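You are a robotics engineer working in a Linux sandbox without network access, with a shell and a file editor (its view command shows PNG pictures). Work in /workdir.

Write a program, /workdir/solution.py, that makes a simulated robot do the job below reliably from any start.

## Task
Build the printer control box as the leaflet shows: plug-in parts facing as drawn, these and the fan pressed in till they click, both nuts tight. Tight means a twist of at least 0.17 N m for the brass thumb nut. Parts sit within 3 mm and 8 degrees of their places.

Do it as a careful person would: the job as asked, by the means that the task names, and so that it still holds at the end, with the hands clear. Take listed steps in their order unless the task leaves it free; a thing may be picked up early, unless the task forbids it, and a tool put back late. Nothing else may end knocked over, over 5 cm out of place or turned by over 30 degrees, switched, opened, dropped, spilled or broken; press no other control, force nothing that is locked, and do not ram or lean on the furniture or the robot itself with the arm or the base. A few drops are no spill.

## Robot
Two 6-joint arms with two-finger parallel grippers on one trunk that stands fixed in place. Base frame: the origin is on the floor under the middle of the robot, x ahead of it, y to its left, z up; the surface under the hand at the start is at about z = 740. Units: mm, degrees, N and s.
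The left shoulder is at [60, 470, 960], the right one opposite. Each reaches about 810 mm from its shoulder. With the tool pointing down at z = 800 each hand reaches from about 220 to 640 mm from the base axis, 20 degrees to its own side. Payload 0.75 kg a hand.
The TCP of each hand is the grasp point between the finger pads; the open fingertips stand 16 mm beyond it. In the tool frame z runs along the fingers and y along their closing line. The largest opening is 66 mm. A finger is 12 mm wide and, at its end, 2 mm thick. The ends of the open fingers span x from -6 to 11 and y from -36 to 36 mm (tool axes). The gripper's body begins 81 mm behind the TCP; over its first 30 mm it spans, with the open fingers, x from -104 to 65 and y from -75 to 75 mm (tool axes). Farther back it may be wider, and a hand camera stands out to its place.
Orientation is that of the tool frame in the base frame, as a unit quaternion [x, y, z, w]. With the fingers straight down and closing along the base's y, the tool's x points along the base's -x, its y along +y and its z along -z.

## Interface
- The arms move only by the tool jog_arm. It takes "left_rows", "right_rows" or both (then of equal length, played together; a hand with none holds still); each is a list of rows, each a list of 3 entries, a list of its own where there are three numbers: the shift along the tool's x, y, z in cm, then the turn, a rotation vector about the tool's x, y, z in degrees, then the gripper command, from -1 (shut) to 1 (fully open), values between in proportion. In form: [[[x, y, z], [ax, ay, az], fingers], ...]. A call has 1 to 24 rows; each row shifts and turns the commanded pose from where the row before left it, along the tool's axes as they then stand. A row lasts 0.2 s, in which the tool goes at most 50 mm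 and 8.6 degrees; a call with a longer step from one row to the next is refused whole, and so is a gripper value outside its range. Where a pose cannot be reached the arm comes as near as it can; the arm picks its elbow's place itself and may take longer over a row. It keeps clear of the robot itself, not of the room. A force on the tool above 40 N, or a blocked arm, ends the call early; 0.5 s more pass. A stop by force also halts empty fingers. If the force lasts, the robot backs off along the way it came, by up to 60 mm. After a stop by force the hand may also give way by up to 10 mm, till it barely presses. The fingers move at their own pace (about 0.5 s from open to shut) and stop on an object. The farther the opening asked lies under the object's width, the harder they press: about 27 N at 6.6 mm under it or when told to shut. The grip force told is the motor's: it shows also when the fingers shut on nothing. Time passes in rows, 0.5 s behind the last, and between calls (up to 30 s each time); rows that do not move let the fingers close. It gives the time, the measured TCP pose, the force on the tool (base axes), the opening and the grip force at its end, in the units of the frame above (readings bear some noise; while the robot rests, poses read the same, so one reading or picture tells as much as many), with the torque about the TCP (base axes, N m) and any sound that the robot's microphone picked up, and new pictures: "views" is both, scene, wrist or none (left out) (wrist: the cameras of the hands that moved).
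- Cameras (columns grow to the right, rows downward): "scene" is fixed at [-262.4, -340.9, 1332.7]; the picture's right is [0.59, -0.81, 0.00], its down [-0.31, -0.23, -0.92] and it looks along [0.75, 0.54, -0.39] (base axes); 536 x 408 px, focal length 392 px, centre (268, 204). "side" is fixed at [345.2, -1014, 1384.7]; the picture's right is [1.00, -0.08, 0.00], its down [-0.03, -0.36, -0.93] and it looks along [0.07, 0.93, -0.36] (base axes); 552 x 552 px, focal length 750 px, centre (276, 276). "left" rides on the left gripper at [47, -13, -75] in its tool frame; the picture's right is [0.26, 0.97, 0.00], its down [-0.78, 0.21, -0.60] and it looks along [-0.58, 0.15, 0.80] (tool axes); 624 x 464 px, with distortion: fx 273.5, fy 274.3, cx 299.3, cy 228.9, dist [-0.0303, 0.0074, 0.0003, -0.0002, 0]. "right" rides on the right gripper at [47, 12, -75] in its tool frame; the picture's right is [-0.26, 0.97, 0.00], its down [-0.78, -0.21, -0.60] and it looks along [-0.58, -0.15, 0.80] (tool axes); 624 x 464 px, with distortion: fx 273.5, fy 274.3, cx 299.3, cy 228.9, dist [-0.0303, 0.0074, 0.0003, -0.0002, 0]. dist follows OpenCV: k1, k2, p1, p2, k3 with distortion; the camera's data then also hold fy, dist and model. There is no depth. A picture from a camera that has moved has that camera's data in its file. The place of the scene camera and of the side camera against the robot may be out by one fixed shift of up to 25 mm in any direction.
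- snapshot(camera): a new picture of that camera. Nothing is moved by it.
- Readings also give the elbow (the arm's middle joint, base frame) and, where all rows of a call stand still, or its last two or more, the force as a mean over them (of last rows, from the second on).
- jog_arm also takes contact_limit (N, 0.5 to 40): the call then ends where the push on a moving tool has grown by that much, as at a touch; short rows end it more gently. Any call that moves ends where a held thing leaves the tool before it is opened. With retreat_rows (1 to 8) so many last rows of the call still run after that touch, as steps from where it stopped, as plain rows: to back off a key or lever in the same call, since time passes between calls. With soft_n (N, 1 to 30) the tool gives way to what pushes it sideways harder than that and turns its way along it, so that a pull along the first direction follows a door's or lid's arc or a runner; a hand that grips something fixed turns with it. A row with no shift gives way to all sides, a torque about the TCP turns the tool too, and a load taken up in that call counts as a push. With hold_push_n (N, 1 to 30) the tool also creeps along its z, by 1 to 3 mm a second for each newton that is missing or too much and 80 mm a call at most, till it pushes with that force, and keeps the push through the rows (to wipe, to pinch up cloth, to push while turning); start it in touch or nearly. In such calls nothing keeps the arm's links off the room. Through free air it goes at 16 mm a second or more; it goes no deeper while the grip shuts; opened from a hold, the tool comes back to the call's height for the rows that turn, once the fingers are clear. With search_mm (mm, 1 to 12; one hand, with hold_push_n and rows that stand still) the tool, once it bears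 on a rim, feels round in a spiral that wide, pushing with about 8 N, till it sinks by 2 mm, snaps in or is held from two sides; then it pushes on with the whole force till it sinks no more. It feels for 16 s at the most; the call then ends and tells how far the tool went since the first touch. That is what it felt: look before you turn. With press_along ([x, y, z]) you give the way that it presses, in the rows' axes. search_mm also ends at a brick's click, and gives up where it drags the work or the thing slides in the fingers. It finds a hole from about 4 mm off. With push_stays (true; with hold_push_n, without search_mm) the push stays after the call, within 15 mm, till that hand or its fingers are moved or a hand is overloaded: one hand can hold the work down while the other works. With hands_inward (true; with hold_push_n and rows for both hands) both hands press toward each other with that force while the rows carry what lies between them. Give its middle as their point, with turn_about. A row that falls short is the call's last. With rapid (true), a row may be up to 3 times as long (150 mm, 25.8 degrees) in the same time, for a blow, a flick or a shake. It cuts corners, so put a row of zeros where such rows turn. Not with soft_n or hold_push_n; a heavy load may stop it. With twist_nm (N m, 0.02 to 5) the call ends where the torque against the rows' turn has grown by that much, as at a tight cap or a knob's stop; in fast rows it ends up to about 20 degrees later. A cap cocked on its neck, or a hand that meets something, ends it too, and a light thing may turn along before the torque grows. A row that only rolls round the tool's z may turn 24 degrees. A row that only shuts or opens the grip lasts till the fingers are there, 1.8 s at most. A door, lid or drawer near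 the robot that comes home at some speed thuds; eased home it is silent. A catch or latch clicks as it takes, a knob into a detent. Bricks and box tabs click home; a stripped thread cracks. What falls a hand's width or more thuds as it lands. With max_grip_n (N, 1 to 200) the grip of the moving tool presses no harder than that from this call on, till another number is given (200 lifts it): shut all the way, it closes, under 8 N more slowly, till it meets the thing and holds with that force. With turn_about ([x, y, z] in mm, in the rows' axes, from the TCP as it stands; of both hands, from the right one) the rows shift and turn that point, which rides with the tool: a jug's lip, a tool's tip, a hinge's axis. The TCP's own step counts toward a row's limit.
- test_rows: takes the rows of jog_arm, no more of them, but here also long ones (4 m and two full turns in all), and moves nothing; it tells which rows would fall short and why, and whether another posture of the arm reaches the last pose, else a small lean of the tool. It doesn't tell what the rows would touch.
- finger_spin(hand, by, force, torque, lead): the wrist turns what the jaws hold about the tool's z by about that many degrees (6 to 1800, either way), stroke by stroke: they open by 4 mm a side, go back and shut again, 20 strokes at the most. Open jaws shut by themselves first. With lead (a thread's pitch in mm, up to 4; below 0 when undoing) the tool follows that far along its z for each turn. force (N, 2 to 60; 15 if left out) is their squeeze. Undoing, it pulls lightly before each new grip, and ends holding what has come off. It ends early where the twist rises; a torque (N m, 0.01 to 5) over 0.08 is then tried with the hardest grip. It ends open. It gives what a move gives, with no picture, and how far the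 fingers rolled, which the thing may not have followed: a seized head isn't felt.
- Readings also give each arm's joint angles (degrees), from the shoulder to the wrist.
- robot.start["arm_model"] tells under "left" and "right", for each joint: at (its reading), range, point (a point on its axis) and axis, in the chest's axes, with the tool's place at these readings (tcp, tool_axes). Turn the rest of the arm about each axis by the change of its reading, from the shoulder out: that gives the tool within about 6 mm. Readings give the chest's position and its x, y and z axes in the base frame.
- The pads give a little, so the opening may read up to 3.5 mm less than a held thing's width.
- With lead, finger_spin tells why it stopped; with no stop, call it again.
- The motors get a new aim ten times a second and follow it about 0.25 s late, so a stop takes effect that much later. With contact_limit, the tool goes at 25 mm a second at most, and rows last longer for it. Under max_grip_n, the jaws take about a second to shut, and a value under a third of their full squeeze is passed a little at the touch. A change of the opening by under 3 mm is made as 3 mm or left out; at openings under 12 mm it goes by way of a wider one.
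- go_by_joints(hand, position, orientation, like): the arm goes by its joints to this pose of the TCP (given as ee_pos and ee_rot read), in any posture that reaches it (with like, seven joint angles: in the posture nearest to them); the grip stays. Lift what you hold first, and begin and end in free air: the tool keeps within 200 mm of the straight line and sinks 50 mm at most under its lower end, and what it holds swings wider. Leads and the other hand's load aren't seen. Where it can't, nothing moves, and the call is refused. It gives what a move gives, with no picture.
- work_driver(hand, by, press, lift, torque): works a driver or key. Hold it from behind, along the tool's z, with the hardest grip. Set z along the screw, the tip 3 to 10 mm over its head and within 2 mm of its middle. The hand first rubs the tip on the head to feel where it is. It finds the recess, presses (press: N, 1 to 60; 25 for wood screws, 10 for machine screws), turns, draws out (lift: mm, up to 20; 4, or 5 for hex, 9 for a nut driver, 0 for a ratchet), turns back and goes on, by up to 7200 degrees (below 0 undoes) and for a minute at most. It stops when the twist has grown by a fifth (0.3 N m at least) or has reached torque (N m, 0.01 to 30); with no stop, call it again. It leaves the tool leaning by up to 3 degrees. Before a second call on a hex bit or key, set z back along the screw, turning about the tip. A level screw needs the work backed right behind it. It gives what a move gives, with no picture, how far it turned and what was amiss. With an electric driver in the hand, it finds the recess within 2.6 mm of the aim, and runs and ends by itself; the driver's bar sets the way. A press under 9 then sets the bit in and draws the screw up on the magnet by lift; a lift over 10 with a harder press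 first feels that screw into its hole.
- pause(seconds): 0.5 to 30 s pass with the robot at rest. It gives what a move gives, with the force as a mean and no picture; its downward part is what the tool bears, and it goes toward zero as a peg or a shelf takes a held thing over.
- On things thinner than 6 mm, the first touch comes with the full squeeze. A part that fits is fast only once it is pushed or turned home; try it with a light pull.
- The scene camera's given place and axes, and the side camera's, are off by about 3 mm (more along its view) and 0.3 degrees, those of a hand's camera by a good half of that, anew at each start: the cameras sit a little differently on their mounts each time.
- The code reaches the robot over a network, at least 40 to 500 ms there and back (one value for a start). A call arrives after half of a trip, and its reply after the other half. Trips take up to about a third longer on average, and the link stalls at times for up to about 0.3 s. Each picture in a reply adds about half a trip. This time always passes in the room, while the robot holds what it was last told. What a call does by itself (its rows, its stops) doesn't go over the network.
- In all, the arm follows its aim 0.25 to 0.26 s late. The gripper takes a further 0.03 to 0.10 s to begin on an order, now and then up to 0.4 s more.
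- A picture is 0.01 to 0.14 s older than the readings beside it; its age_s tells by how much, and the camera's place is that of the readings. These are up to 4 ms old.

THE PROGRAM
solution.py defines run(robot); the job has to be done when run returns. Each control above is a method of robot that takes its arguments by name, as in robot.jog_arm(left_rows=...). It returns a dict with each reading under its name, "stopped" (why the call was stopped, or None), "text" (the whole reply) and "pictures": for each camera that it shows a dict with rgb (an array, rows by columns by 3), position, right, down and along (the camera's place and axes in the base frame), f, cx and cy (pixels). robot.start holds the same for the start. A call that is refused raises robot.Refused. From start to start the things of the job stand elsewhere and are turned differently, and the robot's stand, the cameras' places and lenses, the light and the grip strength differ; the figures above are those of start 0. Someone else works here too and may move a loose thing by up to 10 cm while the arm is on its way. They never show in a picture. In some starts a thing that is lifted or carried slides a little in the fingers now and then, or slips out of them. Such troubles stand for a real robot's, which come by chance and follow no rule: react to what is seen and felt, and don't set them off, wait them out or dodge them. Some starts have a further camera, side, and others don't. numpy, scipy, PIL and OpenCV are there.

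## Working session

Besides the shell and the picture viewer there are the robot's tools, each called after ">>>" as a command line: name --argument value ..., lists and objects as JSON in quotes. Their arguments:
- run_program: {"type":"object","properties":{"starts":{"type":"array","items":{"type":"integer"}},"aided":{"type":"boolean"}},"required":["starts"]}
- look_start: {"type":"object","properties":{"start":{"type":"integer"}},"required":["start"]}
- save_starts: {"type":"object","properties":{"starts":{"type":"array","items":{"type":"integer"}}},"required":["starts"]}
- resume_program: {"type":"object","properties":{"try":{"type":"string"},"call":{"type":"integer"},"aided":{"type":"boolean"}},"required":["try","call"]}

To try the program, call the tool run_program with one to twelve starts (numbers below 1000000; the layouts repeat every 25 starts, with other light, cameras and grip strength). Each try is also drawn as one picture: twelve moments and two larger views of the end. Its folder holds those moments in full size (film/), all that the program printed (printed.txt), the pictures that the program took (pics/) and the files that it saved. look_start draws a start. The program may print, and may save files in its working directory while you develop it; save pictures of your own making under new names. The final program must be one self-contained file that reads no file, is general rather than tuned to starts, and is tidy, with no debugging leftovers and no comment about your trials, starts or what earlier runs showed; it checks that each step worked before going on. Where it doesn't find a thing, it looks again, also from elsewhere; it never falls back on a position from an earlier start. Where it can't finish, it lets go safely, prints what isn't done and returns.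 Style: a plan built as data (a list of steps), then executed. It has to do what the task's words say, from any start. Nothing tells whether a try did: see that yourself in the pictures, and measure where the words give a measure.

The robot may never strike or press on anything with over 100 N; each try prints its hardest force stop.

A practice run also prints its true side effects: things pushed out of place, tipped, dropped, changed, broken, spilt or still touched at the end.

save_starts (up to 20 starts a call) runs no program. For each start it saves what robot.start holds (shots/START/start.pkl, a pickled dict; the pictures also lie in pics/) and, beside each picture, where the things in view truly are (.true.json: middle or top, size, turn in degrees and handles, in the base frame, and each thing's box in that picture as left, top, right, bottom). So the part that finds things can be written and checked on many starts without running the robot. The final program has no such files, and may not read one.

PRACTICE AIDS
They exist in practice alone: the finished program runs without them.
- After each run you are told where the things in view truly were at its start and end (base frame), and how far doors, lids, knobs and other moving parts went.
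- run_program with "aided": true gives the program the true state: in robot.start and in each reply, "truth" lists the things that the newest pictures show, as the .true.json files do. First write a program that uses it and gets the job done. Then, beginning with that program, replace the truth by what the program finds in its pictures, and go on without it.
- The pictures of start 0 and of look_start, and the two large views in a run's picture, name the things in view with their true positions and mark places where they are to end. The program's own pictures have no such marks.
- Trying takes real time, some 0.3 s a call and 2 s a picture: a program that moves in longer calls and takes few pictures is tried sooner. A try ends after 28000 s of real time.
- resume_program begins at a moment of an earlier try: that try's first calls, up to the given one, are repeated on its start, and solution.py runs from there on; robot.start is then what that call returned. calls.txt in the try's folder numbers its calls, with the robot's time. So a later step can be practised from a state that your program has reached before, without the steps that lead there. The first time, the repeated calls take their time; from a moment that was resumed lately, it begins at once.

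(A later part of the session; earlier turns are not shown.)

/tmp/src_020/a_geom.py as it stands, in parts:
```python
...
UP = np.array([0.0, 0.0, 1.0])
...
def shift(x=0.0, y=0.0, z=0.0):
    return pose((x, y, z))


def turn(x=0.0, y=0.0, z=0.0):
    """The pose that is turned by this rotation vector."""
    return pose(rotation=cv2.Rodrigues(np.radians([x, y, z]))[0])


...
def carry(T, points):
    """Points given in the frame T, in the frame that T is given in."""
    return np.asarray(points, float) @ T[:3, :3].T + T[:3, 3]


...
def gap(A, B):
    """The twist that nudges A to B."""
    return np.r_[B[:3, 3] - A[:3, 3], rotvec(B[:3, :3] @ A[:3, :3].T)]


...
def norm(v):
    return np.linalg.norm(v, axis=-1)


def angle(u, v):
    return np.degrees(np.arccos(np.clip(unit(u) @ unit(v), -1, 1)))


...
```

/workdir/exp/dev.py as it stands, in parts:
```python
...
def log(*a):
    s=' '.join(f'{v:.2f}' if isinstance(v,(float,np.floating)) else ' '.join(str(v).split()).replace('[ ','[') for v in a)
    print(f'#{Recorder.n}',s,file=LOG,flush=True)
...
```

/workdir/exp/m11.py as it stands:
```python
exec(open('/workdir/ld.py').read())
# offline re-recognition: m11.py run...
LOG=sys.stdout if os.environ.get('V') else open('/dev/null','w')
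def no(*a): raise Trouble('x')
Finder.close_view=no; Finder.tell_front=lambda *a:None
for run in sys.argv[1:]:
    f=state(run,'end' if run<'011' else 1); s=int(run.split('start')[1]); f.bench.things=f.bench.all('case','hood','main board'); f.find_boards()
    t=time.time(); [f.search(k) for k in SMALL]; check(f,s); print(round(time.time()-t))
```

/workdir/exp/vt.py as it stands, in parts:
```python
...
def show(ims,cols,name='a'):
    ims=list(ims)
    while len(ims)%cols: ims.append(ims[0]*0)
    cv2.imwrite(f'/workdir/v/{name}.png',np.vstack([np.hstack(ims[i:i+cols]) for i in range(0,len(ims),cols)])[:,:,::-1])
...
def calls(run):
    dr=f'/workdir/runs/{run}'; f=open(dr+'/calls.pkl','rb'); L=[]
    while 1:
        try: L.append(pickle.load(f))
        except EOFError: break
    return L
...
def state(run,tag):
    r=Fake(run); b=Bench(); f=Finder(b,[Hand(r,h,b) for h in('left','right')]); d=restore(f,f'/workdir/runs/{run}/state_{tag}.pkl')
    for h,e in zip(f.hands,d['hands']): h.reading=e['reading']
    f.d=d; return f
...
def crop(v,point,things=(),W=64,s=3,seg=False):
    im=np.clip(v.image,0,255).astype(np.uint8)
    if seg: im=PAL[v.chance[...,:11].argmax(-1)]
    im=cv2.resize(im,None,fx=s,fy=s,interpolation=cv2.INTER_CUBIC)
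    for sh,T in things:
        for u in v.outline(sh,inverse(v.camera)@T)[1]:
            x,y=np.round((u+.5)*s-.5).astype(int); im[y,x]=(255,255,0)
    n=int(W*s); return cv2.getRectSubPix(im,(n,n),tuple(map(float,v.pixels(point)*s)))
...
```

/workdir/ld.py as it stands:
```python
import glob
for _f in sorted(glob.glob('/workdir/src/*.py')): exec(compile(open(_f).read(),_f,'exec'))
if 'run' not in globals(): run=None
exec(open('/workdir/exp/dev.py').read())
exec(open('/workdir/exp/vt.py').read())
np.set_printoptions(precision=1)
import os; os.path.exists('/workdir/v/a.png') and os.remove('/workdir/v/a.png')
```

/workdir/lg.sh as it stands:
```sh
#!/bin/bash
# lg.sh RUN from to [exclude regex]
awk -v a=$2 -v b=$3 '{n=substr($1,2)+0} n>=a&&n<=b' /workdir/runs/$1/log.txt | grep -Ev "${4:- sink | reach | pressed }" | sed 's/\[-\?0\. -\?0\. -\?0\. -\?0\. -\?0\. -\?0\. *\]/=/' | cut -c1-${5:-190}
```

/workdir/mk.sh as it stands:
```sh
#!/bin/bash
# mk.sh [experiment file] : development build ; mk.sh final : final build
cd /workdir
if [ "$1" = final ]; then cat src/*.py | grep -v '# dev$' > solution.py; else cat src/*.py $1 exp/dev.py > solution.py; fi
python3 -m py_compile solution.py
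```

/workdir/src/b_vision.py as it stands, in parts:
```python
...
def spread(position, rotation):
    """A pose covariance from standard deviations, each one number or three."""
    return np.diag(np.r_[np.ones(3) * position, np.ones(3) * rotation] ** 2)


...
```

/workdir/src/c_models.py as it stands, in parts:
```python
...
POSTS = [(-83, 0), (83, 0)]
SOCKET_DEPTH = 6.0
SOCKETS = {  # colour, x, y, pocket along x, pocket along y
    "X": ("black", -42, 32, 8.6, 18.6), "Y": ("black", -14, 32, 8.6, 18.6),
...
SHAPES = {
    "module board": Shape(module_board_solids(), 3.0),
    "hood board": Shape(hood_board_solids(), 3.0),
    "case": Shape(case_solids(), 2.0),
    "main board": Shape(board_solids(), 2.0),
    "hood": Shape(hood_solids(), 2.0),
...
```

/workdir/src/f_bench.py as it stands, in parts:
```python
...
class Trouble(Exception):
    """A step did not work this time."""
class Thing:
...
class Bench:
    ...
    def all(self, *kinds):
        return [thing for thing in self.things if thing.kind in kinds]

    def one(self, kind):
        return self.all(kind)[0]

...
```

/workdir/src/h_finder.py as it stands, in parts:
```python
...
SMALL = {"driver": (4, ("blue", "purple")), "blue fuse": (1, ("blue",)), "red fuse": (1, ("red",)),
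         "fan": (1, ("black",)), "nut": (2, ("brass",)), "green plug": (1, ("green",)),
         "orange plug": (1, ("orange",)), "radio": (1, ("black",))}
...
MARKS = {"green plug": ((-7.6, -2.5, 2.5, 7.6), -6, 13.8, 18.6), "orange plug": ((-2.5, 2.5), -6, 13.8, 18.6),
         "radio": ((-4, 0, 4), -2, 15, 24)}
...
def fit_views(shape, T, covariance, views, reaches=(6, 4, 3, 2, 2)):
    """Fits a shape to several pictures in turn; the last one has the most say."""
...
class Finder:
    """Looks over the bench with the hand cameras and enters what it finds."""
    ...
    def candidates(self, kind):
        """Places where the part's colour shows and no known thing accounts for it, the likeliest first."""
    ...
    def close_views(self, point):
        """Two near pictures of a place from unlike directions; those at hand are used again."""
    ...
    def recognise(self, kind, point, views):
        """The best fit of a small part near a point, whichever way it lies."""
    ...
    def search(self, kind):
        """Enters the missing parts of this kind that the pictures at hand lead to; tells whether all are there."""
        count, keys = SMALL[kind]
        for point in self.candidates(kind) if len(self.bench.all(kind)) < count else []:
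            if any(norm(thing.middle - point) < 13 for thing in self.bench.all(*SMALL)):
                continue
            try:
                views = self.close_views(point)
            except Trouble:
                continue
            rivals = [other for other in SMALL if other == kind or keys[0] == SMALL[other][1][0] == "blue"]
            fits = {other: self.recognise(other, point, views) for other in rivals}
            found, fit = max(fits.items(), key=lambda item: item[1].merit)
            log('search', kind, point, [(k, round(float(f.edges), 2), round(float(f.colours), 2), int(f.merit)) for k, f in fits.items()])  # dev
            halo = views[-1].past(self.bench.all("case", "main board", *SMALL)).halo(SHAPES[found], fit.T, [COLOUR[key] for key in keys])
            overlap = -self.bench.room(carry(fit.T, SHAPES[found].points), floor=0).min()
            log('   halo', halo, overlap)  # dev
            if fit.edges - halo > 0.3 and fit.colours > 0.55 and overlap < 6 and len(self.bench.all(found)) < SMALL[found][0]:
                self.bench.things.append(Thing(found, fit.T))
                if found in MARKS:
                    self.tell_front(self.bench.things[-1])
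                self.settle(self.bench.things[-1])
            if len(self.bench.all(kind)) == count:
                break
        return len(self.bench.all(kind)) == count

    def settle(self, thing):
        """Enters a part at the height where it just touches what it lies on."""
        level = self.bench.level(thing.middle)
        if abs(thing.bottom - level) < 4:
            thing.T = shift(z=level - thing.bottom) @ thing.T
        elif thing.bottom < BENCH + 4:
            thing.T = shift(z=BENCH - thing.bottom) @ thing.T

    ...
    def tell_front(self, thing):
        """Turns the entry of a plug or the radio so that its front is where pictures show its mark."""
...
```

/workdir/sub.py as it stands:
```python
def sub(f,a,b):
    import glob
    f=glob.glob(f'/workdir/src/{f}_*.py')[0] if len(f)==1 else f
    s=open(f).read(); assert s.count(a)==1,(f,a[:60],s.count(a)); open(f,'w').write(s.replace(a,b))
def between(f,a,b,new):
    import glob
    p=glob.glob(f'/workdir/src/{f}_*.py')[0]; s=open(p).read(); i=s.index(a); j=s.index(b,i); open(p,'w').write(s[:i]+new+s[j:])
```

```bash
cd /workdir && export OMP_NUM_THREADS=1 OPENBLAS_NUM_THREADS=1 && grep -n "^def \|^class " exp/vt.py && cat > exp/m19.py <<'EOF'
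exec(open('/workdir/ld.py').read())
LOG=open('/dev/null','w')
def no(*a): raise Trouble('x')
Finder.close_view=no
ims=[]
for run,tag in (('010_start4','end'),('010_start5','end'),('020_start0',1),('020_start1',1),('020_start3',1),('020_start6',1)):
    f=state(run,tag); b=f.bench; b.things=[t for t in b.things if t.kind!='radio']
    N=b.one('module board').T@shift(102,-61,8); p=carry(N,(0,0,14))
    print(run,[int(norm((c-p)[:2])) for c in f.candidates('radio')])
    try: V=f.close_views(p-(0,0,7))
    except Trouble: print('no views'); continue
    fit=f.recognise('radio',p-(0,0,7),V); S=SHAPES['radio']
    print('  rec',f'{fit.edges:.2f} {fit.colours:.2f} {fit.area:.0f} {fit.merit:.0f}',gap(N,fit.T))
    G=[]
    for yaw in (0,180):
        g=fit_views(S,N@turn(z=yaw),spread((3,3,1),(1,1,3)),V,(10,6,4,3,2,2)); g=fit_views(S,g.T,spread(1,(1,1,3)),V[::-1],(4,3,2,2)); G.append(g)
        print('  nest',yaw,f'{g.edges:.2f} {g.colours:.2f} {g.area:.0f} {g.merit:.0f}',gap(N@turn(z=yaw),g.T))
    g=max(G,key=lambda g:g.merit)
    ims+=[crop(v,p,[(S,g.T)],90,3) for v in V]
show(ims,4)
EOF
python3 exp/m19.py
```

```text
4:def load(run,i):
14:def samp(img,uv,mode=cv2.INTER_LINEAR):
16:def vis_edges(shape,T,mask=None):
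30:def seek(img,uv,n,reach):
40:def jac(P,n,c):
43:def efit(shape,T,img,sched=(12,8,5,3,2,2),mask=None):
54:def draw(img,shape,T,s=2,mask=None,col=(255,255,0)):
61:def rectify(img,T,w,h,z,s):
64:def grid(im,w,h,s,step=10):
70:def show(ims,cols,name='a'):
74:def truthT(d,name,dz=0):
77:def fingermask(run,ids):
80:def corner_map(shape):
89:def bundle(build,par,obs,spacing=1.,sched=(4,3,3,2,2,1.5),damp=.5):
112:def multi(shape,T,img,mask,n=12,sig=(3,3,3,1,1,1),sched=(8,5,3,2),seed=0):
119:def calls(run):
125:def shots(run,h):
133:def reading(r,h):
135:def setup(run,h):
142:def mid(sh): return (sh.corners.min(0)+sh.corners.max(0))/2
143:class Fake:
145:def state(run,tag):
149:def moves(run,thr=1.5):
163:def check(f,s):
173:def crop(v,point,things=(),W=64,s=3,seg=False):
181:def gmap(f,s=1.2):
185:def fits(run):
190:def fview(d):
193:def track(run,a,b,h):
198:def raw(run,ns,cols=3,s=.6):
010_start4 [2, 142, 498, 185, 474, 196, 428, 444]
  rec 0.36 0.65 908 181 [  6.1  -9.8 -11.6 -35.7 -31.6 -33.6]
  nest 0 0.67 0.52 864 141 [ 1.  -1.3 -1.2  0.1 -0.5 -0.1]
  nest 180 0.54 0.51 876 115 [ 0.4 -1.6 -2.3 -1.4  1.4 -0.1]
010_start5 [167, 1, 32, 92, 68, 192, 514, 405]
  rec 0.39 0.70 899 216 [  0.7  -6.   15.4   1.5 173.5  33.3]
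  nest 0 0.66 0.63 918 251 [ 0.9 -0.2 -1.   0.2 -0.5  0.6]
  nest 180 0.49 0.49 986 109 [ 0.2 -2.6  0.5  0.3 -1.4  0.3]
020_start0 [145, 2, 166, 557, 37, 200, 311, 355]
  rec 0.30 0.53 1458 162 [ -4.6  -0.3   0.3  19.   98.5 -20.7]
  nest 0 0.66 0.55 1015 191 [-1.6  0.5  1.7 -0.3  0.2 -0. ]
  nest 180 0.49 0.46 957 82 [-0.9  0.2  1.2 -1.4 -2.4  0.3]
020_start1 [1, 139, 200, 68, 168, 36, 169, 100]
  rec 0.70 0.65 925 275 [ 1.3  1.5  0.4 -1.   2.8 -0.9]
  nest 0 0.64 0.66 920 265 [ 2.5  1.9  0.1 -0.5  2.7 -0.9]
  nest 180 0.59 0.40 924 39 [ 0.8  2.5  0.8 -0.   2.8  0.4]
020_start3 [177, 2, 404, 69, 173, 197, 448, 428]
  rec 0.64 0.83 986 440 [ 0.6 -0.4  1.  -0.3  1.7  0.2]
  nest 0 0.62 0.82 1032 445 [ 1.1 -1.   0.5 -0.1  0.4  0.3]
  nest 180 0.47 0.67 981 244 [ 0.5 -1.   1.1 -0.4  2.6  0.8]
020_start6 [409, 0, 134, 408, 67, 182, 167, 35]
  rec 0.38 0.55 3077 425 [  12.     1.9   10.6 -122.5   -5.9  131.6]
  nest 0 0.70 0.66 1584 496 [-0.7  0.1  0.3  0.4  0.  -0.1]
  nest 180 0.62 0.54 1588 273 [ 0.9  0.2 -1.2  0.5 -1.7  0.3]
```

View /workdir/v/a.png

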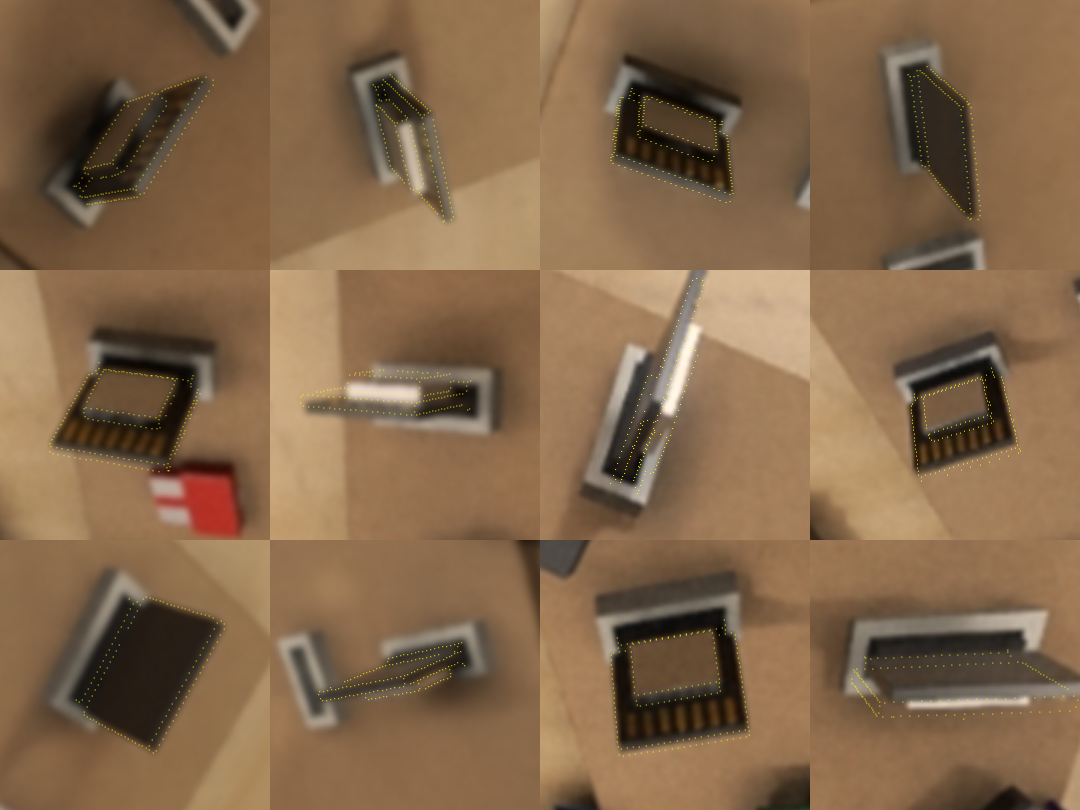

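```bash
cd /workdir && python3 - <<'EOF'
import glob,re,collections
D=collections.defaultdict(list)
for d in sorted(glob.glob('runs/0[12]*_start*')):
    try: L=open(d+'/log.txt').read().split('\n')
    except: continue
    for i,l in enumerate(L):
        if ' search ' in l and "[('" in l:
            F=eval(l[l.index("[('"):]); k,e,c,m=max(F,key=lambda f:f[3])
            if c>0.5: D[k].append(int(100*e))
for k,v in D.items(): print(k,sorted(v))
EOF
```

```text
driver [21, 22, 48, 68, 68, 68, 69, 69, 69, 69, 69, 69, 70, 70, 70, 70, 71, 71, 71, 71, 72, 72, 73, 73, 73, 73, 74, 74, 74, 74, 74, 74, 74, 75, 75, 75, 75, 75, 75, 75, 75, 76, 76, 76, 76, 76, 76, 76, 76, 76, 76, 77, 77, 77, 77, 77, 77, 77, 78, 78, 79, 79, 79, 79, 79, 79, 79, 80, 80, 81, 83, 84, 84, 85, 85, 86, 88]
blue fuse [69, 75, 78, 81, 82, 83, 85, 85, 86]
red fuse [73, 77, 81, 82, 83, 87, 89]
fan [76, 76, 79, 80, 81, 81, 85]
nut [22, 55, 66, 76, 85, 86, 86, 87, 89, 90, 90, 92, 92, 93]
green plug [74, 79, 80, 83, 86, 88]
orange plug [76, 79, 81, 81, 83, 86, 87]
radio [17, 33, 35, 36, 36, 38, 39, 39, 40, 41, 43, 44, 45, 46, 46, 46, 47, 49, 49, 49, 50, 52, 53, 56, 68, 74]
```

```bash
cd /workdir && export OMP_NUM_THREADS=1 OPENBLAS_NUM_THREADS=1 && python3 - <<'EOF'
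exec(open('/workdir/sub.py').read())
sub('h','''        count, keys = SMALL[kind]
        for point in self.candidates(kind) if''','''        count, keys = SMALL[kind]
        if kind == "radio" and not self.bench.all(kind):
            with contextlib.suppress(Trouble):
                self.look_in_nest(kind, self.bench.one("module board").T @ RADIO_NEST)
        for point in self.candidates(kind) if''')
sub('h','''            if fit.edges - halo > 0.3 and fit.colours > 0.55 and overlap < 6 and len(self.bench.all(found)) < SMALL[found][0]:
                self.bench.things.append(Thing(found, fit.T))
                if found in MARKS:
                    self.tell_front(self.bench.things[-1])
                self.settle(self.bench.things[-1])
''','''            clear = fit.edges - halo > (0.33 if found == "radio" else 0.42) and fit.colours > 0.55
            if clear and overlap < 6 and len(self.bench.all(found)) < SMALL[found][0]:
                self.enter(Thing(found, fit.T))
''')
sub('h','''    def settle(self, thing):
        """Enters a part at the height where it just touches what it lies on."""
''','''    def look_in_nest(self, kind, nest):
        """Enters a part if it stands in this nest, where its outline says more than its colours do."""
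        views = self.close_views(carry(nest, (0, 0, 7)))
        fits = [fit_views(SHAPES[kind], nest @ turn(z=yaw), spread((3, 3, 1), (1, 1, 3)), views + views[::-1], (10, 6, 3, 2, 2))
                for yaw in (0, 180)]
        fit = max(fits, key=lambda fit: fit.edges + fit.colours)
        log('nest', fit.edges, fit.colours, gap(nest, fit.T))  # dev
        if fit.edges > 0.5 and fit.colours > 0.42:
            self.enter(Thing(kind, fit.T))

    def enter(self, thing):
        """Enters a part with its front the right way, at the height where it just touches what it lies on."""
        self.bench.things.append(thing)
        if thing.kind in MARKS:
            self.tell_front(thing)
''')
sub('c','''SOCKET_DEPTH = 6.0
''','''RADIO_NEST = shift(102, -61, 8)
SOCKET_DEPTH = 6.0
''')
EOF
grep -n "settle" src/*.py; timeout 550 python3 exp/m11.py 020_start0 020_start6 2>&1 | grep -o "radio[^|]*"; ./mk.sh; cat cfg.txt
```

```text
radio -5,4,0 y0 t0 
radio -3,1,0 y-0 t0 
{'cap':3200}
```

>>> run_program --starts '[0,1,2,3,4,5,6,7,8,9,10,11]' --aided true

```text
start 0: the program ran to its end; ended at 2944 s after 1931 calls; force stops 0; side effects: none; picture: runs/021_start0/film.png
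truly, at the start (base frame, mm): main board middle [474.0, 407.0, 767.0], turned -100.0 degrees; case hood middle [473.0, -165.0, 769.0], turned -109.0 degrees; motor driver middle [432.0, 511.0, 756.0], turned -63.0 degrees; motor driver middle [377.0, 510.0, 756.0], turned -111.0 degrees; motor driver middle [323.0, 507.0, 750.0], turned -168.0 degrees; motor driver middle [431.0, 299.0, 756.0], turned -3.0 degrees; red blade fuse middle [394.0, 324.0, 751.0], turned -92.0 degrees; blue blade fuse middle [324.0, 449.0, 743.0], turned -165.0 degrees; green terminal plug middle [481.0, 25.0, 754.0], turned 69.0 degrees; orange terminal plug middle [450.0, 2.0, 754.0], turned -110.0 degrees; radio module middle [357.0, 324.0, 762.0], turned -100.0 degrees; case fan middle [362.0, -82.0, 758.0], turned -95.0 degrees; brass thumb nut middle [357.0, -137.0, 755.0], turned -95.0 degrees; brass thumb nut middle [352.0, -183.0, 755.0], turned -95.0 degrees; hood board middle [428.0, -85.0, 747.0], turned -95.0 degrees; control case middle [458.0, 160.0, 769.0], turned -90.0 degrees
truly, at the end (base frame, mm): main board middle [453.0, 158.0, 763.0], turned -89.0 degrees; case hood middle [453.0, 158.0, 778.0], turned -89.0 degrees; motor driver middle [485.0, 145.0, 765.0], turned -90.0 degrees; motor driver middle [485.0, 173.0, 765.0], turned -89.0 degrees; motor driver middle [486.0, 117.0, 765.0], turned -89.0 degrees; motor driver middle [484.0, 201.0, 765.0], turned -90.0 degrees; red blade fuse middle [420.0, 205.0, 764.0], turned -89.0 degrees; blue blade fuse middle [324.0, 449.0, 743.0], turned -165.0 degrees; green terminal plug middle [419.0, 149.0, 765.0], turned -89.0 degrees; orange terminal plug middle [420.0, 115.0, 765.0], turned -89.0 degrees; radio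 module middle [452.0, 203.0, 769.0], turned -90.0 degrees; case fan middle [453.0, 158.0, 799.0], turned -179.0 degrees; brass thumb nut middle [452.0, 241.0, 796.0], turned 80.0 degrees; brass thumb nut middle [455.0, 75.0, 796.0], turned 154.0 degrees; module board middle [435.0, 415.0, 748.0], turned -100.0 degrees; control case middle [453.0, 158.0, 769.0], turned -89.0 degrees
Stopped, as no hand could get a grip on the blue fuse. Not done: plug the blue fuse into socket 15A; plug the green plug into socket POWER; plug the orange plug into socket HEAT; put the hood on; set a nut on the left stud; screw the left nut tight; set a nut on the right stud; screw the right nut tight; press the fan into the hood; slide the box back to its place.
The control box is built.

start 1: the program ran to its end; ended at 2740 s after 1749 calls; force stops 0; side effects: none; picture: runs/021_start1/film.png
truly, at the start (base frame, mm): main board middle [548.0, 258.0, 766.0], turned -95.0 degrees; case hood middle [528.0, -155.0, 769.0], turned -85.0 degrees; motor driver middle [507.0, 378.0, 756.0], turned -113.0 degrees; motor driver middle [369.0, 386.0, 751.0], turned -178.0 degrees; motor driver middle [385.0, 327.0, 756.0], turned -135.0 degrees; motor driver middle [364.0, 218.0, 750.0], turned -163.0 degrees; red blade fuse middle [462.0, 246.0, 751.0], turned -147.0 degrees; green terminal plug middle [423.0, -99.0, 758.0], turned -89.0 degrees; orange terminal plug middle [480.0, -283.0, 754.0], turned 79.0 degrees; radio module middle [417.0, 213.0, 762.0], turned -90.0 degrees; case fan middle [425.0, -197.0, 758.0], turned -89.0 degrees; brass thumb nut middle [425.0, -252.0, 755.0], turned -89.0 degrees; brass thumb nut middle [527.0, -280.0, 755.0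], turned 3.0 degrees; module board middle [478.0, 315.0, 748.0], turned -90.0 degrees; control case middle [508.0, 60.0, 769.0], turned -90.0 degrees; hood board middle [491.0, -193.0, 747.0], turned -89.0 degrees
truly, at the end (base frame, mm): main board middle [499.0, 54.0, 763.0], turned -91.0 degrees; case hood middle [500.0, 54.0, 778.0], turned -90.0 degrees; case fan middle [500.0, 54.0, 799.0], turned 180.0 degrees; brass thumb nut middle [498.0, -29.0, 796.0], turned 63.0 degrees; brass thumb nut middle [500.0, 137.0, 796.0], turned -115.0 degrees; module board middle [481.0, 312.0, 748.0], turned -90.0 degrees; hood board middle [490.0, -193.0, 747.0], turned -89.0 degrees
The control box is built.

start 2: the program ran to its end; ended at 2457 s after 1446 calls; force stops 0; side effects: cb main on the floor; cb driver1 on the floor; cb driver2 on the floor; cb fuse0 on the floor; cb radio on the floor; picture: runs/021_start2/film.png
truly, at the start (base frame, mm): main board middle [575.0, 394.0, 766.0], turned -140.0 degrees; case hood middle [588.0, -201.0, 769.0], turned -97.0 degrees; motor driver middle [527.0, 232.0, 756.0], turned 4.0 degrees; motor driver middle [578.0, 235.0, 756.0], turned -123.0 degrees; motor driver middle [437.0, 184.0, 748.0], turned -115.0 degrees; motor driver middle [428.0, 301.0, 756.0], turned 115.0 degrees; red blade fuse middle [584.0, 200.0, 747.0], turned -73.0 degrees; blue blade fuse middle [420.0, 227.0, 751.0], turned -143.0 degrees; green terminal plug middle [421.0, -249.0, 746.0], turned 79.0 degrees; orange terminal plug middle [471.0, -73.0, 754.0], turned -177.0 degrees; radio module middle [456.0, 225.0, 762.0], turned -87.0 degrees; case fan middle [487.0, -191.0, 758.0], turned -97.0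 degrees; brass thumb nut middle [480.0, -246.0, 755.0], turned -97.0 degrees; brass thumb nut middle [474.0, -291.0, 755.0], turned -97.0 degrees; module board middle [512.0, 330.0, 748.0], turned -87.0 degrees; control case middle [558.0, 60.0, 769.0], turned -90.0 degrees
truly, at the end (base frame, mm): case hood middle [588.0, -200.0, 769.0], turned -98.0 degrees; motor driver middle [821.0, -524.0, 16.0], turned 100.0 degrees; motor driver middle [825.0, -552.0, 20.0], turned 99.0 degrees; motor driver middle [830.0, -579.0, 24.0], turned 100.0 degrees; blue blade fuse middle [367.0, -62.0, 743.0], turned 113.0 degrees; green terminal plug middle [404.0, -244.0, 750.0], turned 29.0 degrees; orange terminal plug middle [427.0, -76.0, 750.0], turned -178.0 degrees; radio module middle [799.0, -588.0, 15.0], turned 100.0 degrees; case fan middle [487.0, -190.0, 758.0], turned -97.0 degrees; brass thumb nut middle [480.0, -245.0, 755.0], turned -97.0 degrees; brass thumb nut middle [474.0, -290.0, 755.0], turned -97.0 degrees; module board middle [512.0, 330.0, 748.0], turned -87.0 degrees; hood board middle [552.0, -195.0, 747.0], turned -98.0 degrees
Stopped, as the main board was not found again. Not done: plug the blue fuse into socket 15A; plug the green plug into socket POWER; plug the orange plug into socket HEAT; put the hood on; set a nut on the left stud; screw the left nut tight; set a nut on the right stud; screw the right nut tight; press the fan into the hood; slide the box back to its place.
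Stopped, as the main board was not found again. Not done: plug the green plug into socket POWER; plug the orange plug into socket HEAT; put the hood on; set a nut on the left stud; screw the left nut tight; set a nut on the right stud; screw the right nut tight; press the fan into the hood; slide the box back to its place.
Stopped, as the main board was not found again. Not done: plug the orange plug into socket HEAT; put the hood on; set a nut on the left stud; screw the left nut tight; set a nut on the right stud; screw the right nut tight; press the fan into the hood; slide the box back to its place.
Stopped, as the main board was not found again. Not done: put the hood on; set a nut on the left stud; screw the left nut tight; set a nut on the right stud; screw the right nut tight; press the fan into the hood; slide the box back to its place.

start 3: the simulator could not run this start; take another

start 4: the program ran to its end; ended at 2893 s after 1732 calls; force stops 0; side effects: none; picture: runs/021_start4/film.png
truly, at the start (base frame, mm): main board middle [490.0, 388.0, 767.0], turned -81.0 degrees; case hood middle [474.0, -156.0, 769.0], turned -98.0 degrees; motor driver middle [345.0, 436.0, 756.0], turned 127.0 degrees; motor driver middle [365.0, 323.0, 756.0], turned -157.0 degrees; motor driver middle [386.0, 406.0, 758.0], turned -81.0 degrees; motor driver middle [329.0, 373.0, 749.0], turned 168.0 degrees; red blade fuse middle [353.0, 266.0, 743.0], turned -86.0 degrees; blue blade fuse middle [419.0, 350.0, 751.0], turned 108.0 degrees; green terminal plug middle [397.0, -10.0, 750.0], turned -138.0 degrees; orange terminal plug middle [327.0, -102.0, 746.0], turned 175.0 degrees; radio module middle [406.0, 272.0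, 762.0], turned -81.0 degrees; case fan middle [357.0, -152.0, 758.0], turned -104.0 degrees; brass thumb nut middle [365.0, -199.0, 755.0], turned -98.0 degrees; brass thumb nut middle [366.0, -89.0, 755.0], turned -110.0 degrees; hood board middle [439.0, -151.0, 747.0], turned -98.0 degrees; control case middle [458.0, 110.0, 769.0], turned -90.0 degrees
truly, at the end (base frame, mm): main board middle [452.0, 107.0, 763.0], turned -89.0 degrees; case hood middle [452.0, 106.0, 778.0], turned -89.0 degrees; motor driver middle [484.0, 122.0, 765.0], turned -89.0 degrees; red blade fuse middle [353.0, 266.0, 743.0], turned -86.0 degrees; green terminal plug middle [397.0, -10.0, 750.0], turned -138.0 degrees; orange terminal plug middle [419.0, 65.0, 765.0], turned -89.0 degrees; case fan middle [452.0, 106.0, 799.0], turned 1.0 degrees; brass thumb nut middle [451.0, 190.0, 796.0], turned -134.0 degrees; brass thumb nut middle [454.0, 24.0, 796.0], turned -53.0 degrees; module board middle [453.0, 382.0, 748.0], turned -81.0 degrees; hood board middle [439.0, -151.0, 747.0], turned -98.0 degrees; control case middle [452.0, 107.0, 769.0], turned -89.0 degrees
Stopped, as the left hand met something on its way. Not done: plug the driver into socket X; plug the driver into socket Y; plug the driver into socket Z; plug the driver into socket E; plug the radio into socket RADIO; plug the red fuse into socket 10A; plug the blue fuse into socket 15A; plug the green plug into socket POWER; plug the orange plug into socket HEAT; put the hood on; set a nut on the left stud; screw the left nut tight; set a nut on the right stud; screw the right nut tight; press the fan into the hood; slide the box back to its place.
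Stopped, as no hand could get a grip on the red fuse. Not done: plug the red fuse into socket 10A; plug the blue fuse into socket 15A; plug the green plug into socket POWER; plug the orange plug into socket HEAT; put the hood on; set a nut on the left stud; screw the left nut tight; set a nut on the right stud; screw the right nut tight; press the fan into the hood; slide the box back to its place.
Stopped, as no hand could get a grip on the green plug. Not done: plug the green plug into socket POWER; plug the orange plug into socket HEAT; put the hood on; set a nut on the left stud; screw the left nut tight; set a nut on the right stud; screw the right nut tight; press the fan into the hood; slide the box back to its place.
The control box is built.

start 5: the simulator could not run this start; take another

start 6: the simulator could not run this start; take another

start 7: the simulator could not run this start; take another

start 8: the simulator could not run this start; take another

start 9: the program ran to its end; ended at 2715 s after 1677 calls; force stops 0; side effects: none; picture: runs/021_start9/film.png
truly, at the start (base frame, mm): main board middle [535.0, 442.0, 764.0], turned 116.0 degrees; case hood middle [514.0, -145.0, 769.0], turned -90.0 degrees; motor driver middle [489.0, 228.0, 748.0], turned -133.0 degrees; motor driver middle [385.0, 278.0, 756.0], turned 139.0 degrees; motor driver middle [444.0, 329.0, 756.0], turned 170.0 degrees; motor driver middle [395.0, 465.0, 756.0], turned -11.0 degrees; red blade fuse middle [443.0, 263.0, 751.0], turned 46.0 degrees; blue blade fuse middle [486.0, 274.0, 751.0], turned 58.0 degrees; green terminal plug middle [437.0, -56.0, 754.0], turned -86.0 degrees; orange terminal plug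 middle [399.0, -188.0, 754.0], turned 134.0 degrees; radio module middle [417.0, 263.0, 762.0], turned -90.0 degrees; case fan middle [367.0, -134.0, 755.0], turned -16.0 degrees; brass thumb nut middle [459.0, -11.0, 750.0], turned -72.0 degrees; brass thumb nut middle [412.0, -249.0, 755.0], turned -90.0 degrees; module board middle [478.0, 365.0, 748.0], turned -90.0 degrees; hood board middle [478.0, -145.0, 747.0], turned -90.0 degrees
truly, at the end (base frame, mm): main board middle [499.0, 105.0, 763.0], turned -88.0 degrees; case hood middle [499.0, 105.0, 778.0], turned -88.0 degrees; motor driver middle [529.0, 148.0, 765.0], turned -88.0 degrees; motor driver middle [531.0, 92.0, 765.0], turned -89.0 degrees; motor driver middle [532.0, 64.0, 765.0], turned -87.0 degrees; motor driver middle [530.0, 120.0, 765.0], turned -88.0 degrees; red blade fuse middle [465.0, 152.0, 764.0], turned -88.0 degrees; blue blade fuse middle [466.0, 128.0, 764.0], turned -88.0 degrees; green terminal plug middle [465.0, 96.0, 765.0], turned -88.0 degrees; orange terminal plug middle [466.0, 62.0, 765.0], turned -88.0 degrees; radio module middle [497.0, 150.0, 768.0], turned -88.0 degrees; case fan middle [499.0, 105.0, 800.0], turned -89.0 degrees; brass thumb nut middle [502.0, 21.0, 796.0], turned 97.0 degrees; brass thumb nut middle [497.0, 187.0, 796.0], turned -127.0 degrees; module board middle [478.0, 366.0, 748.0], turned -90.0 degrees; hood board middle [477.0, -145.0, 747.0], turned -91.0 degrees
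The control box is built.

start 10: the simulator could not run this start; take another

start 11: the program ran to its end; ended at 3277 s after 2034 calls; force stops 0; side effects: none; picture: runs/021_start11/film.png
truly, at the start (base frame, mm): main board middle [570.0, 319.0, 767.0], turned -89.0 degrees; case hood middle [589.0, -260.0, 769.0], turned 114.0 degrees; motor driver middle [468.0, 416.0, 758.0], turned -89.0 degrees; motor driver middle [421.0, 343.0, 752.0], turned 168.0 degrees; motor driver middle [429.0, 299.0, 756.0], turned 63.0 degrees; motor driver middle [484.0, 260.0, 756.0], turned 58.0 degrees; red blade fuse middle [442.0, 264.0, 751.0], turned 14.0 degrees; blue blade fuse middle [556.0, 417.0, 751.0], turned -37.0 degrees; green terminal plug middle [423.0, -273.0, 750.0], turned 157.0 degrees; orange terminal plug middle [442.0, -72.0, 750.0], turned -14.0 degrees; radio module middle [471.0, 215.0, 762.0], turned -89.0 degrees; case fan middle [455.0, -207.0, 758.0], turned -80.0 degrees; brass thumb nut middle [464.0, -261.0, 755.0], turned -80.0 degrees; brass thumb nut middle [491.0, -92.0, 755.0], turned 180.0 degrees; module board middle [530.0, 318.0, 748.0], turned -89.0 degrees; hood board middle [519.0, -193.0, 747.0], turned -80.0 degrees
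truly, at the end (base frame, mm): main board middle [404.0, 67.0, 763.0], turned -89.0 degrees; case hood middle [404.0, 67.0, 778.0], turned -89.0 degrees; motor driver middle [436.0, 53.0, 765.0], turned -90.0 degrees; motor driver middle [389.0, 355.0, 750.0], turned -88.0 degrees; green terminal plug middle [370.0, 59.0, 765.0], turned -89.0 degrees; case fan middle [455.0, -208.0, 758.0], turned -80.0 degrees; brass thumb nut middle [405.0, -16.0, 796.0], turned -120.0 degrees; brass thumb nut middle [403.0, 150.0, 796.0], turned 20.0 degrees; module board middle [534.0, 318.0, 748.0], turned -90.0 degrees; hood board middle [520.0, -193.0, 747.0], turned -80.0 degrees
Stopped, as the left hand met something on its way. Not done: plug the driver into socket X; plug the driver into socket Y; plug the driver into socket Z; plug the driver into socket E; plug the radio into socket RADIO; plug the red fuse into socket 10A; plug the blue fuse into socket 15A; plug the green plug into socket POWER; plug the orange plug into socket HEAT; put the hood on; set a nut on the left stud; screw the left nut tight; set a nut on the right stud; screw the right nut tight; press the fan into the hood; slide the box back to its place.
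Stopped, as the nut was not on its seat. Not done: set a nut on the right stud; screw the right nut tight; press the fan into the hood; slide the box back to its place.
```

```bash
cd /workdir; ls runs | grep 021; for s in 3 5 6 7 8 10; do ls runs/021_start$s 2>/dev/null | head -5; tail -1 runs/021_start$s/log.txt 2>/dev/null; done; python3 sm.py '021_*'; free -g; df -h /workdir | tail -1
```

```text
021_start0
021_start1
021_start10
021_start11
021_start2
021_start3
021_start4
021_start5
021_start6
021_start7
021_start8
021_start9
calls.pkl
log.txt
pics
printed.txt
solution.py
#112 hood board [53.5 43.6 19.8 17.8 9. 14.8]
calls.pkl
log.txt
pics
printed.txt
solution.py
#58 sight right hood 0.93 0.98 [0.5 -0.1 -0.1 0. 0. -0.1]
calls.pkl
log.txt
pics
printed.txt
solution.py
#110 hood board [64.3 59.8 4.3 5.2 14.2 10.4]
calls.pkl
log.txt
pics
printed.txt
solution.py
#46 obstacle [792. 480.] [888. 620.]
calls.pkl
log.txt
pics
printed.txt
solution.py
#114 obstacle [744. 504.] [896. 624.]
calls.pkl
log.txt
pics
printed.txt
solution.py
#62 sight right hood 0.89 0.94 [-0.1 -0.9 -1.1 0.3 -0.4 0.1]

## 021_start0
#254 s3 driver w2 w1 #304TRB:driver was not gripped; w2 w1 e-1.8 r-0.0 e4.1 snap
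#397 s4 driver w2 w1 #452TRB:driver was not gripped; w1 e3.6 snap
#500 s5 driver w1 #519TRB:driver was not gripped; w3 w2 w1 #609TRB:driver was not gripped; w1 #633TRB:driver was not gripped; w1 e2.2 snap
#679 s6 driver w1 e0.8 r0.4 e0.5 r0.2 e-4.6 r-0.2 e2.2 snap pht
#919 s9 blue #931TRB:no hand could get a grip on blue fuse; #947TRB:no hand could get a grip on blue fuse; #963TRB:no hand could get a grip on blue fuse; #979TRB:no hand could get a grip on blue fuse; #995TRB:no hand could get a grip on blue fuse;
#996 s10 green w3 SLID w3 w2 w1 e1.4 snap
#1152 s11 orange w2 #1163TRB:left hand met something on its way; w2 w1 e3.2 snap
#1251 s12 hood w1 #1272STOP:the held thing left the tool; the comma #1272TRB:right arm was stopped on its way; #1280TRB:hood slipped out of fingers; w1 e14.6
#1586 s15 nut w2 SLID w1 e3.3 [#1931 71min]
## 021_start1
#276 s3 driver w2 w1 e-3.8 r-0.4 e-3.7 r-0.2 e-2.6 r-0.4 e-2.0 r-0.7 e-2.2 r-0.5 e-2.4 r-0.2 e2.4 snap
#438 s4 driver w2 w1 #490TRB:driver was not gripped; w2 #512TRB:driver lay askew in fingers; w1 e4.1 snap
#696 s6 driver w2 w1 #749TRB:driver was not gripped; w1 e4.1 snap pht
#1213 s13 nut w2 w2 w1 e1.0 e1.2 e1.9 e4.0 [#1749 69min]
## 021_start2
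#208 s2 main w1 e0.9 e-0.0 e0.5 e-0.0 e7.1
#301 s3 driver w2 w1 #349TRB:driver was not gripped; w3 w2 w1 #441TRB:driver was not gripped; w3 w2 w1 e-1.0 snap
#560 s4 driver w2 w1 #618TRB:driver was not gripped; w1 #638TRB:driver was not gripped; w1 e4.0 snap
#921 s9 blue w2 w2 w1 e0.0 r1.5 #1040TRB:case was not where it had been; thud#1054 thud, thud, thud#1055 #1072TRB:main board was not found again; #1086TRB:main board was not found again; #1100TRB:main board was not found again; #1114TRB:main board was not found again;
#1116 s10 green w2 w1 #1170TRB:case was not where it had been; #1201TRB:main board was not found again; #1215TRB:main board was not found again; #1229TRB:main board was not found again; #1243TRB:main board was not found again;
#1245 s11 orange w2 w1 #1307TRB:case was not where it had been; #1342TRB:main board was not found again; #1356TRB:main board was not found again; #1370TRB:main board was not found again; #1384TRB:main board was not found again;
#1386 s12 hood w1 #1389TRB:case was not where it had been; #1402TRB:main board was not found again; #1416TRB:main board was not found again; #1430TRB:main board was not found again; #1444TRB:main board was not found again; [#1446 55min]
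## 021_start3
## 021_start4
#203 s2 main w1 #228TRB:main board slipped out of fingers; w1 e5.3
#274 s3 driver w1 SLID #295TRB:driver lay askew in fingers; #301TRB:left hand met something on its way; #308TRB:left hand met something on its way; #315TRB:left hand met something on its way; #322TRB:left hand met something on its way; #329TRB:left hand met something on its way; #336TRB:left hand met something on its way; #343TRB:left hand met something on its way; #350TRB:left hand met something on its way; #357TRB:left hand met something on its way;
#437 s5 driver w2 w1 #492TRB:driver was not gripped; w1 e3.5 snap
#544 s6 driver w1 #561TRB:driver was not where it had been; w2 w1 #615TRB:driver was not gripped; w1 #637TRB:driver was not gripped; w2 w1 e-2.3 r-0.1 e3.8 snap pht
#795 s8 red #807TRB:no hand could get a grip on red fuse; #823TRB:no hand could get a grip on red fuse; #839TRB:no hand could get a grip on red fuse; #855TRB:no hand could get a grip on red fuse; #871TRB:no hand could get a grip on red fuse;
#949 s10 green #965TRB:no hand could get a grip on green plug; #985TRB:no hand could get a grip on green plug; #1005TRB:no hand could get a grip on green plug; #1025TRB:no hand could get a grip on green plug; #1045TRB:no hand could get a grip on green plug; [#1732 70min]
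## 021_start5
## 021_start6
## 021_start7
## 021_start8
## 021_start9
#341 s4 driver w3 w2 w1 #422TRB:driver was not gripped; w3 w2 w1 #512TRB:driver was not gripped; w2 w1 #570TRB:driver was not gripped; w1 e3.7 snap
#789 s8 red w2 w1 #871TRB:no hand could get a grip on red fuse; w1 e0.4 snap [#1677 66min]
## 021_start10
## 021_start11
#236 s3 driver w1 SLID #254TRB:driver lay askew in fingers; #261TRB:left hand met something on its way; #271TRB:left hand met something on its way; #278TRB:left hand met something on its way; #285TRB:left hand met something on its way; #292TRB:left hand met something on its way; #299TRB:left hand met something on its way; #306TRB:left hand met something on its way; #313TRB:left hand met something on its way; #320TRB:left hand met something on its way;
#320 s4 driver w2 w1 #377TRB:driver was not gripped; w2 w1 #440TRB:driver was not gripped; w2 w1 #501TRB:driver was not gripped; w1 e3.3 snap
#550 s5 driver w1 #568TRB:driver was not gripped; w1 #589TRB:driver was not where it had been; w1 e4.5 snap pht
#663 s6 driver w1 #684TRB:driver was not gripped; w1 e3.3 snap pht
#888 s9 blue w2 w1 #941TRB:blue fuse was not where it had been; w2 w1 e1.0 r3.7 snap pht
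#1145 s11 orange w3 w2 #1206TRB:orange plug was not where it had been; w3 w1 e2.5 snap
#1355 s13 nut w2 w2 w1 #1434STOP:the held thing left the tool; the comma #1434TRB:left arm was stopped on its way; w1 e4.4
#1610 s15 nut w3 w2 w1 e4.7 #1785TRB:nut was not on its seat; w1 e5.4 #1850TRB:nut was not on its seat; w1 e5.9 #1909TRB:nut was not on its seat; w1 e6.5 #1971TRB:nut was not on its seat; w1 e5.4 #2033TRB:nut was not on its seat; [#2034 73min]
               total        used        free      shared  buff/cache   available
Mem:               3           0           3           0           0           3
Swap:              0           0           0
/dev/vda        252G  4.6G   77G   6% /
```

```bash
cd /workdir; tail -qn1 runs/021_start{0,1,9}/log.txt; for s in 0 1 2 9; do grep -B12 "driver was not gripped" runs/021_start$s/log.txt | grep -E " way | grip " | cut -c1-120 | awk '/ way /{w=$0} / grip /{print w, "|", $3,$4}' | head -4; done; echo; grep -h " grip " runs/021_start*/log.txt | awk '{print $3, int($4+0.5)}' | sort -n | uniq -c | awk '{printf "%s:%s(%s) ",$2,$3,$1}'
```

```text
#1931 real 4268.30 cpu 248.34
#1749 real 4125.86 cpu 213.13
#1677 real 3980.41 cpu 219.43
#287 way driver 1 0.00 [('left', 21, 1, 0, [380, 206, 753], 0)] 2 | 21 12.60
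#431 way driver 1 0.00 [('left', 21, 1, 0, [380, 177, 753], 0)] 2 | 21 12.60
#500 way driver 2 0.00 [('left', 21, 2, 0, [381, 148, 753], 0)] 2 | 21 12.60
#591 way driver 1 0.06 [('left', 21, 5, 4, [381, 149, 753], 0)] 2 | 21 12.60
 | 21 19.80
#473 way driver 2 0.00 [('left', 21, 2, 0, [381, 69, 753], 0)] 2 | 21 12.50
#728 way driver 0 0.00 [('left', 21, 0, 0, [380, 14, 753], 0)] 2 | 21 12.50
#332 way driver 1 0.00 [('left', 21, 1, 0, [443, 107, 753], 0)] 2 | 21 12.50
#419 way driver 3 0.00 [('left', 21, 3, 0, [441, 106, 753], 0)] 2 | 21 12.50
#595 way driver 1 0.00 [('left', 21, 1, 0, [442, 79, 753], 0)] 2 | 21 12.50
#622 way driver 0 0.00 [('left', 21, 0, 0, [441, 79, 753], 0)] 2 | 21 12.50
#405 way driver 0 0.00 [('left', 21, 0, 0, [381, 125, 753], 0)] 2 | 21 12.50
#493 way driver 1 0.00 [('left', 21, 1, 0, [381, 126, 753], 0)] 2 | 21 12.50
#548 way driver 1 0.00 [('left', 21, 1, 0, [381, 126, 753], 0)] 2 | 21 12.40

no:0(16) 3:3(6) 12:11(19) 14:13(7) 15:12(1) 15:13(2) 15:14(5) 19:18(20) 21:12(6) 21:13(16) 21:20(51) 21.00:20(6) 23.60:22(25) 40:39(4) 46.60:46(10) 
```

```bash
cd /workdir && ./lg.sh 021_start0 284 304 "" 120; ./lg.sh 021_start0 336 356 "" 120;  cat > /tmp/a.py <<'EOF'
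exec(open('/workdir/ld.py').read())
import re
for run in ('021_start0','021_start9','020_start1','020_start6'):
    F=[d for d in fits(run) if d['tag']=='see' and d['kind']=='driver']; C=calls(run); out=[]
    for l in open(f'/workdir/runs/{run}/log.txt'):
        m=re.match(r'#(\d+) grip (21\S*) (\S+)',l)
        if m:
            n=int(m[1]); d=[d for d in F if n-12<d['n']<n]
            if not d or angle(d[-1]['T'][:3,2],UP)>12: continue
            d=d[-1]; r=C[n][2]
            out.append(f"{n}:{float(m[3]):.0f} z{d['T'][2,3]:.1f} tcp{r['left_ee_pos'][2]:.1f}")
    print(run,*out,sep=' | ')
EOF
python3 /tmp/a.py 2>&1 | tail -8; sed -n 119,124p exp/vt.py; sed -n 185,205p exp/vt.py
```

```text
#287 see driver 0.77 0.88 [1.5 0.3 3.5 1.2 1.1 -0.6]
#287 way driver 1 0.00 [('left', 21, 1, 0, [380, 206, 753], 0)] 2
#291 see driver 0.79 0.86 [-2.6 -1.4 -0.2 0.7 -0.5 1.1]
#296 see driver 0.65 0.83 [-0.2 -0.3 0. 0. 0.3 0.2]
#299 grip 21 12.60
#304 TROUBLE the driver was not gripped
#340 see driver 0.77 0.86 [2.5 -0.8 -0.9 -1. -0.2 -0.2]
#340 way driver 1 0.00 [('left', 21, 1, 0, [380, 205, 753], 0)] 2
#345 see driver 0.72 0.92 [-0.4 -0.5 2.3 1.6 0.3 -0.2]
#350 see driver 0.73 0.87 [-0.3 -0.2 0.2 0.6 0.3 0.9]
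#352 grip 21 19.90
021_start0 | 299:13 z751.3 tcp776.1 | 352:20 z749.6 tcp774.8 | 447:13 z741.9 tcp767.7 | 469:20 z741.6 tcp766.7 | 514:13 z751.2 tcp775.3 | 604:13 z743.0 tcp767.7 | 628:13 z744.8 tcp770.1
021_start9 | 417:12 z743.7 tcp767.4 | 507:12 z750.6 tcp775.5 | 565:12 z742.9 tcp767.4 | 587:20 z742.3 tcp765.6 | 634:20 z742.7 tcp766.0 | 680:20 z750.8 tcp773.3
020_start1 | 296:20 z740.2 tcp761.9 | 386:20 z749.7 tcp772.4 | 462:20 z741.6 tcp764.6 | 582:20 z740.7 tcp763.6
020_start6 | 269:20 z748.2 tcp772.4 | 349:20 z740.1 tcp764.1 | 458:20 z741.3 tcp765.3 | 573:20 z747.2 tcp774.8
def calls(run):
    dr=f'/workdir/runs/{run}'; f=open(dr+'/calls.pkl','rb'); L=[]
    while 1:
        try: L.append(pickle.load(f))
        except EOFError: break
    return L
def fits(run):
    f=open(f'/workdir/runs/{run}/fits.pkl','rb'); L=[]
    while 1:
        try: L.append(pickle.load(f))
        except Exception: return L
def fview(d):
    c=Camera.__new__(Camera); c.lens=LENS; c.mount=d['mount']
    return View(LENS,cv2.imdecode(d['png'],1)*d['gain'],d['tool']@d['mount'],c.hidden(d['opening']))
def track(run,a,b,h):
    C=calls(run)
    for n in range(a,b+1):
        r=C[n][2]
        if C[n][0] not in('pause','snapshot'): print(n,C[n][0][0],*np.round(r[h+'_ee_pos']).astype(int),'q',*np.round(r[h+'_joint angles']).astype(int)[JOINTS],'o',int(r[h+'_opening']),'F',*np.round(r[h+'_wrist_force']).astype(int))
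def raw(run,ns,cols=3,s=.6):
    show([cv2.putText(cv2.resize(cv2.imread(glob.glob(f'/workdir/runs/{run}/pics/{n:03d}_*.png')[0])[:,:,::-1],None,fx=s,fy=s,interpolation=cv2.INTER_AREA),str(n),(3,14),0,.5,(255,0,0),2) for n in ns],cols)
```

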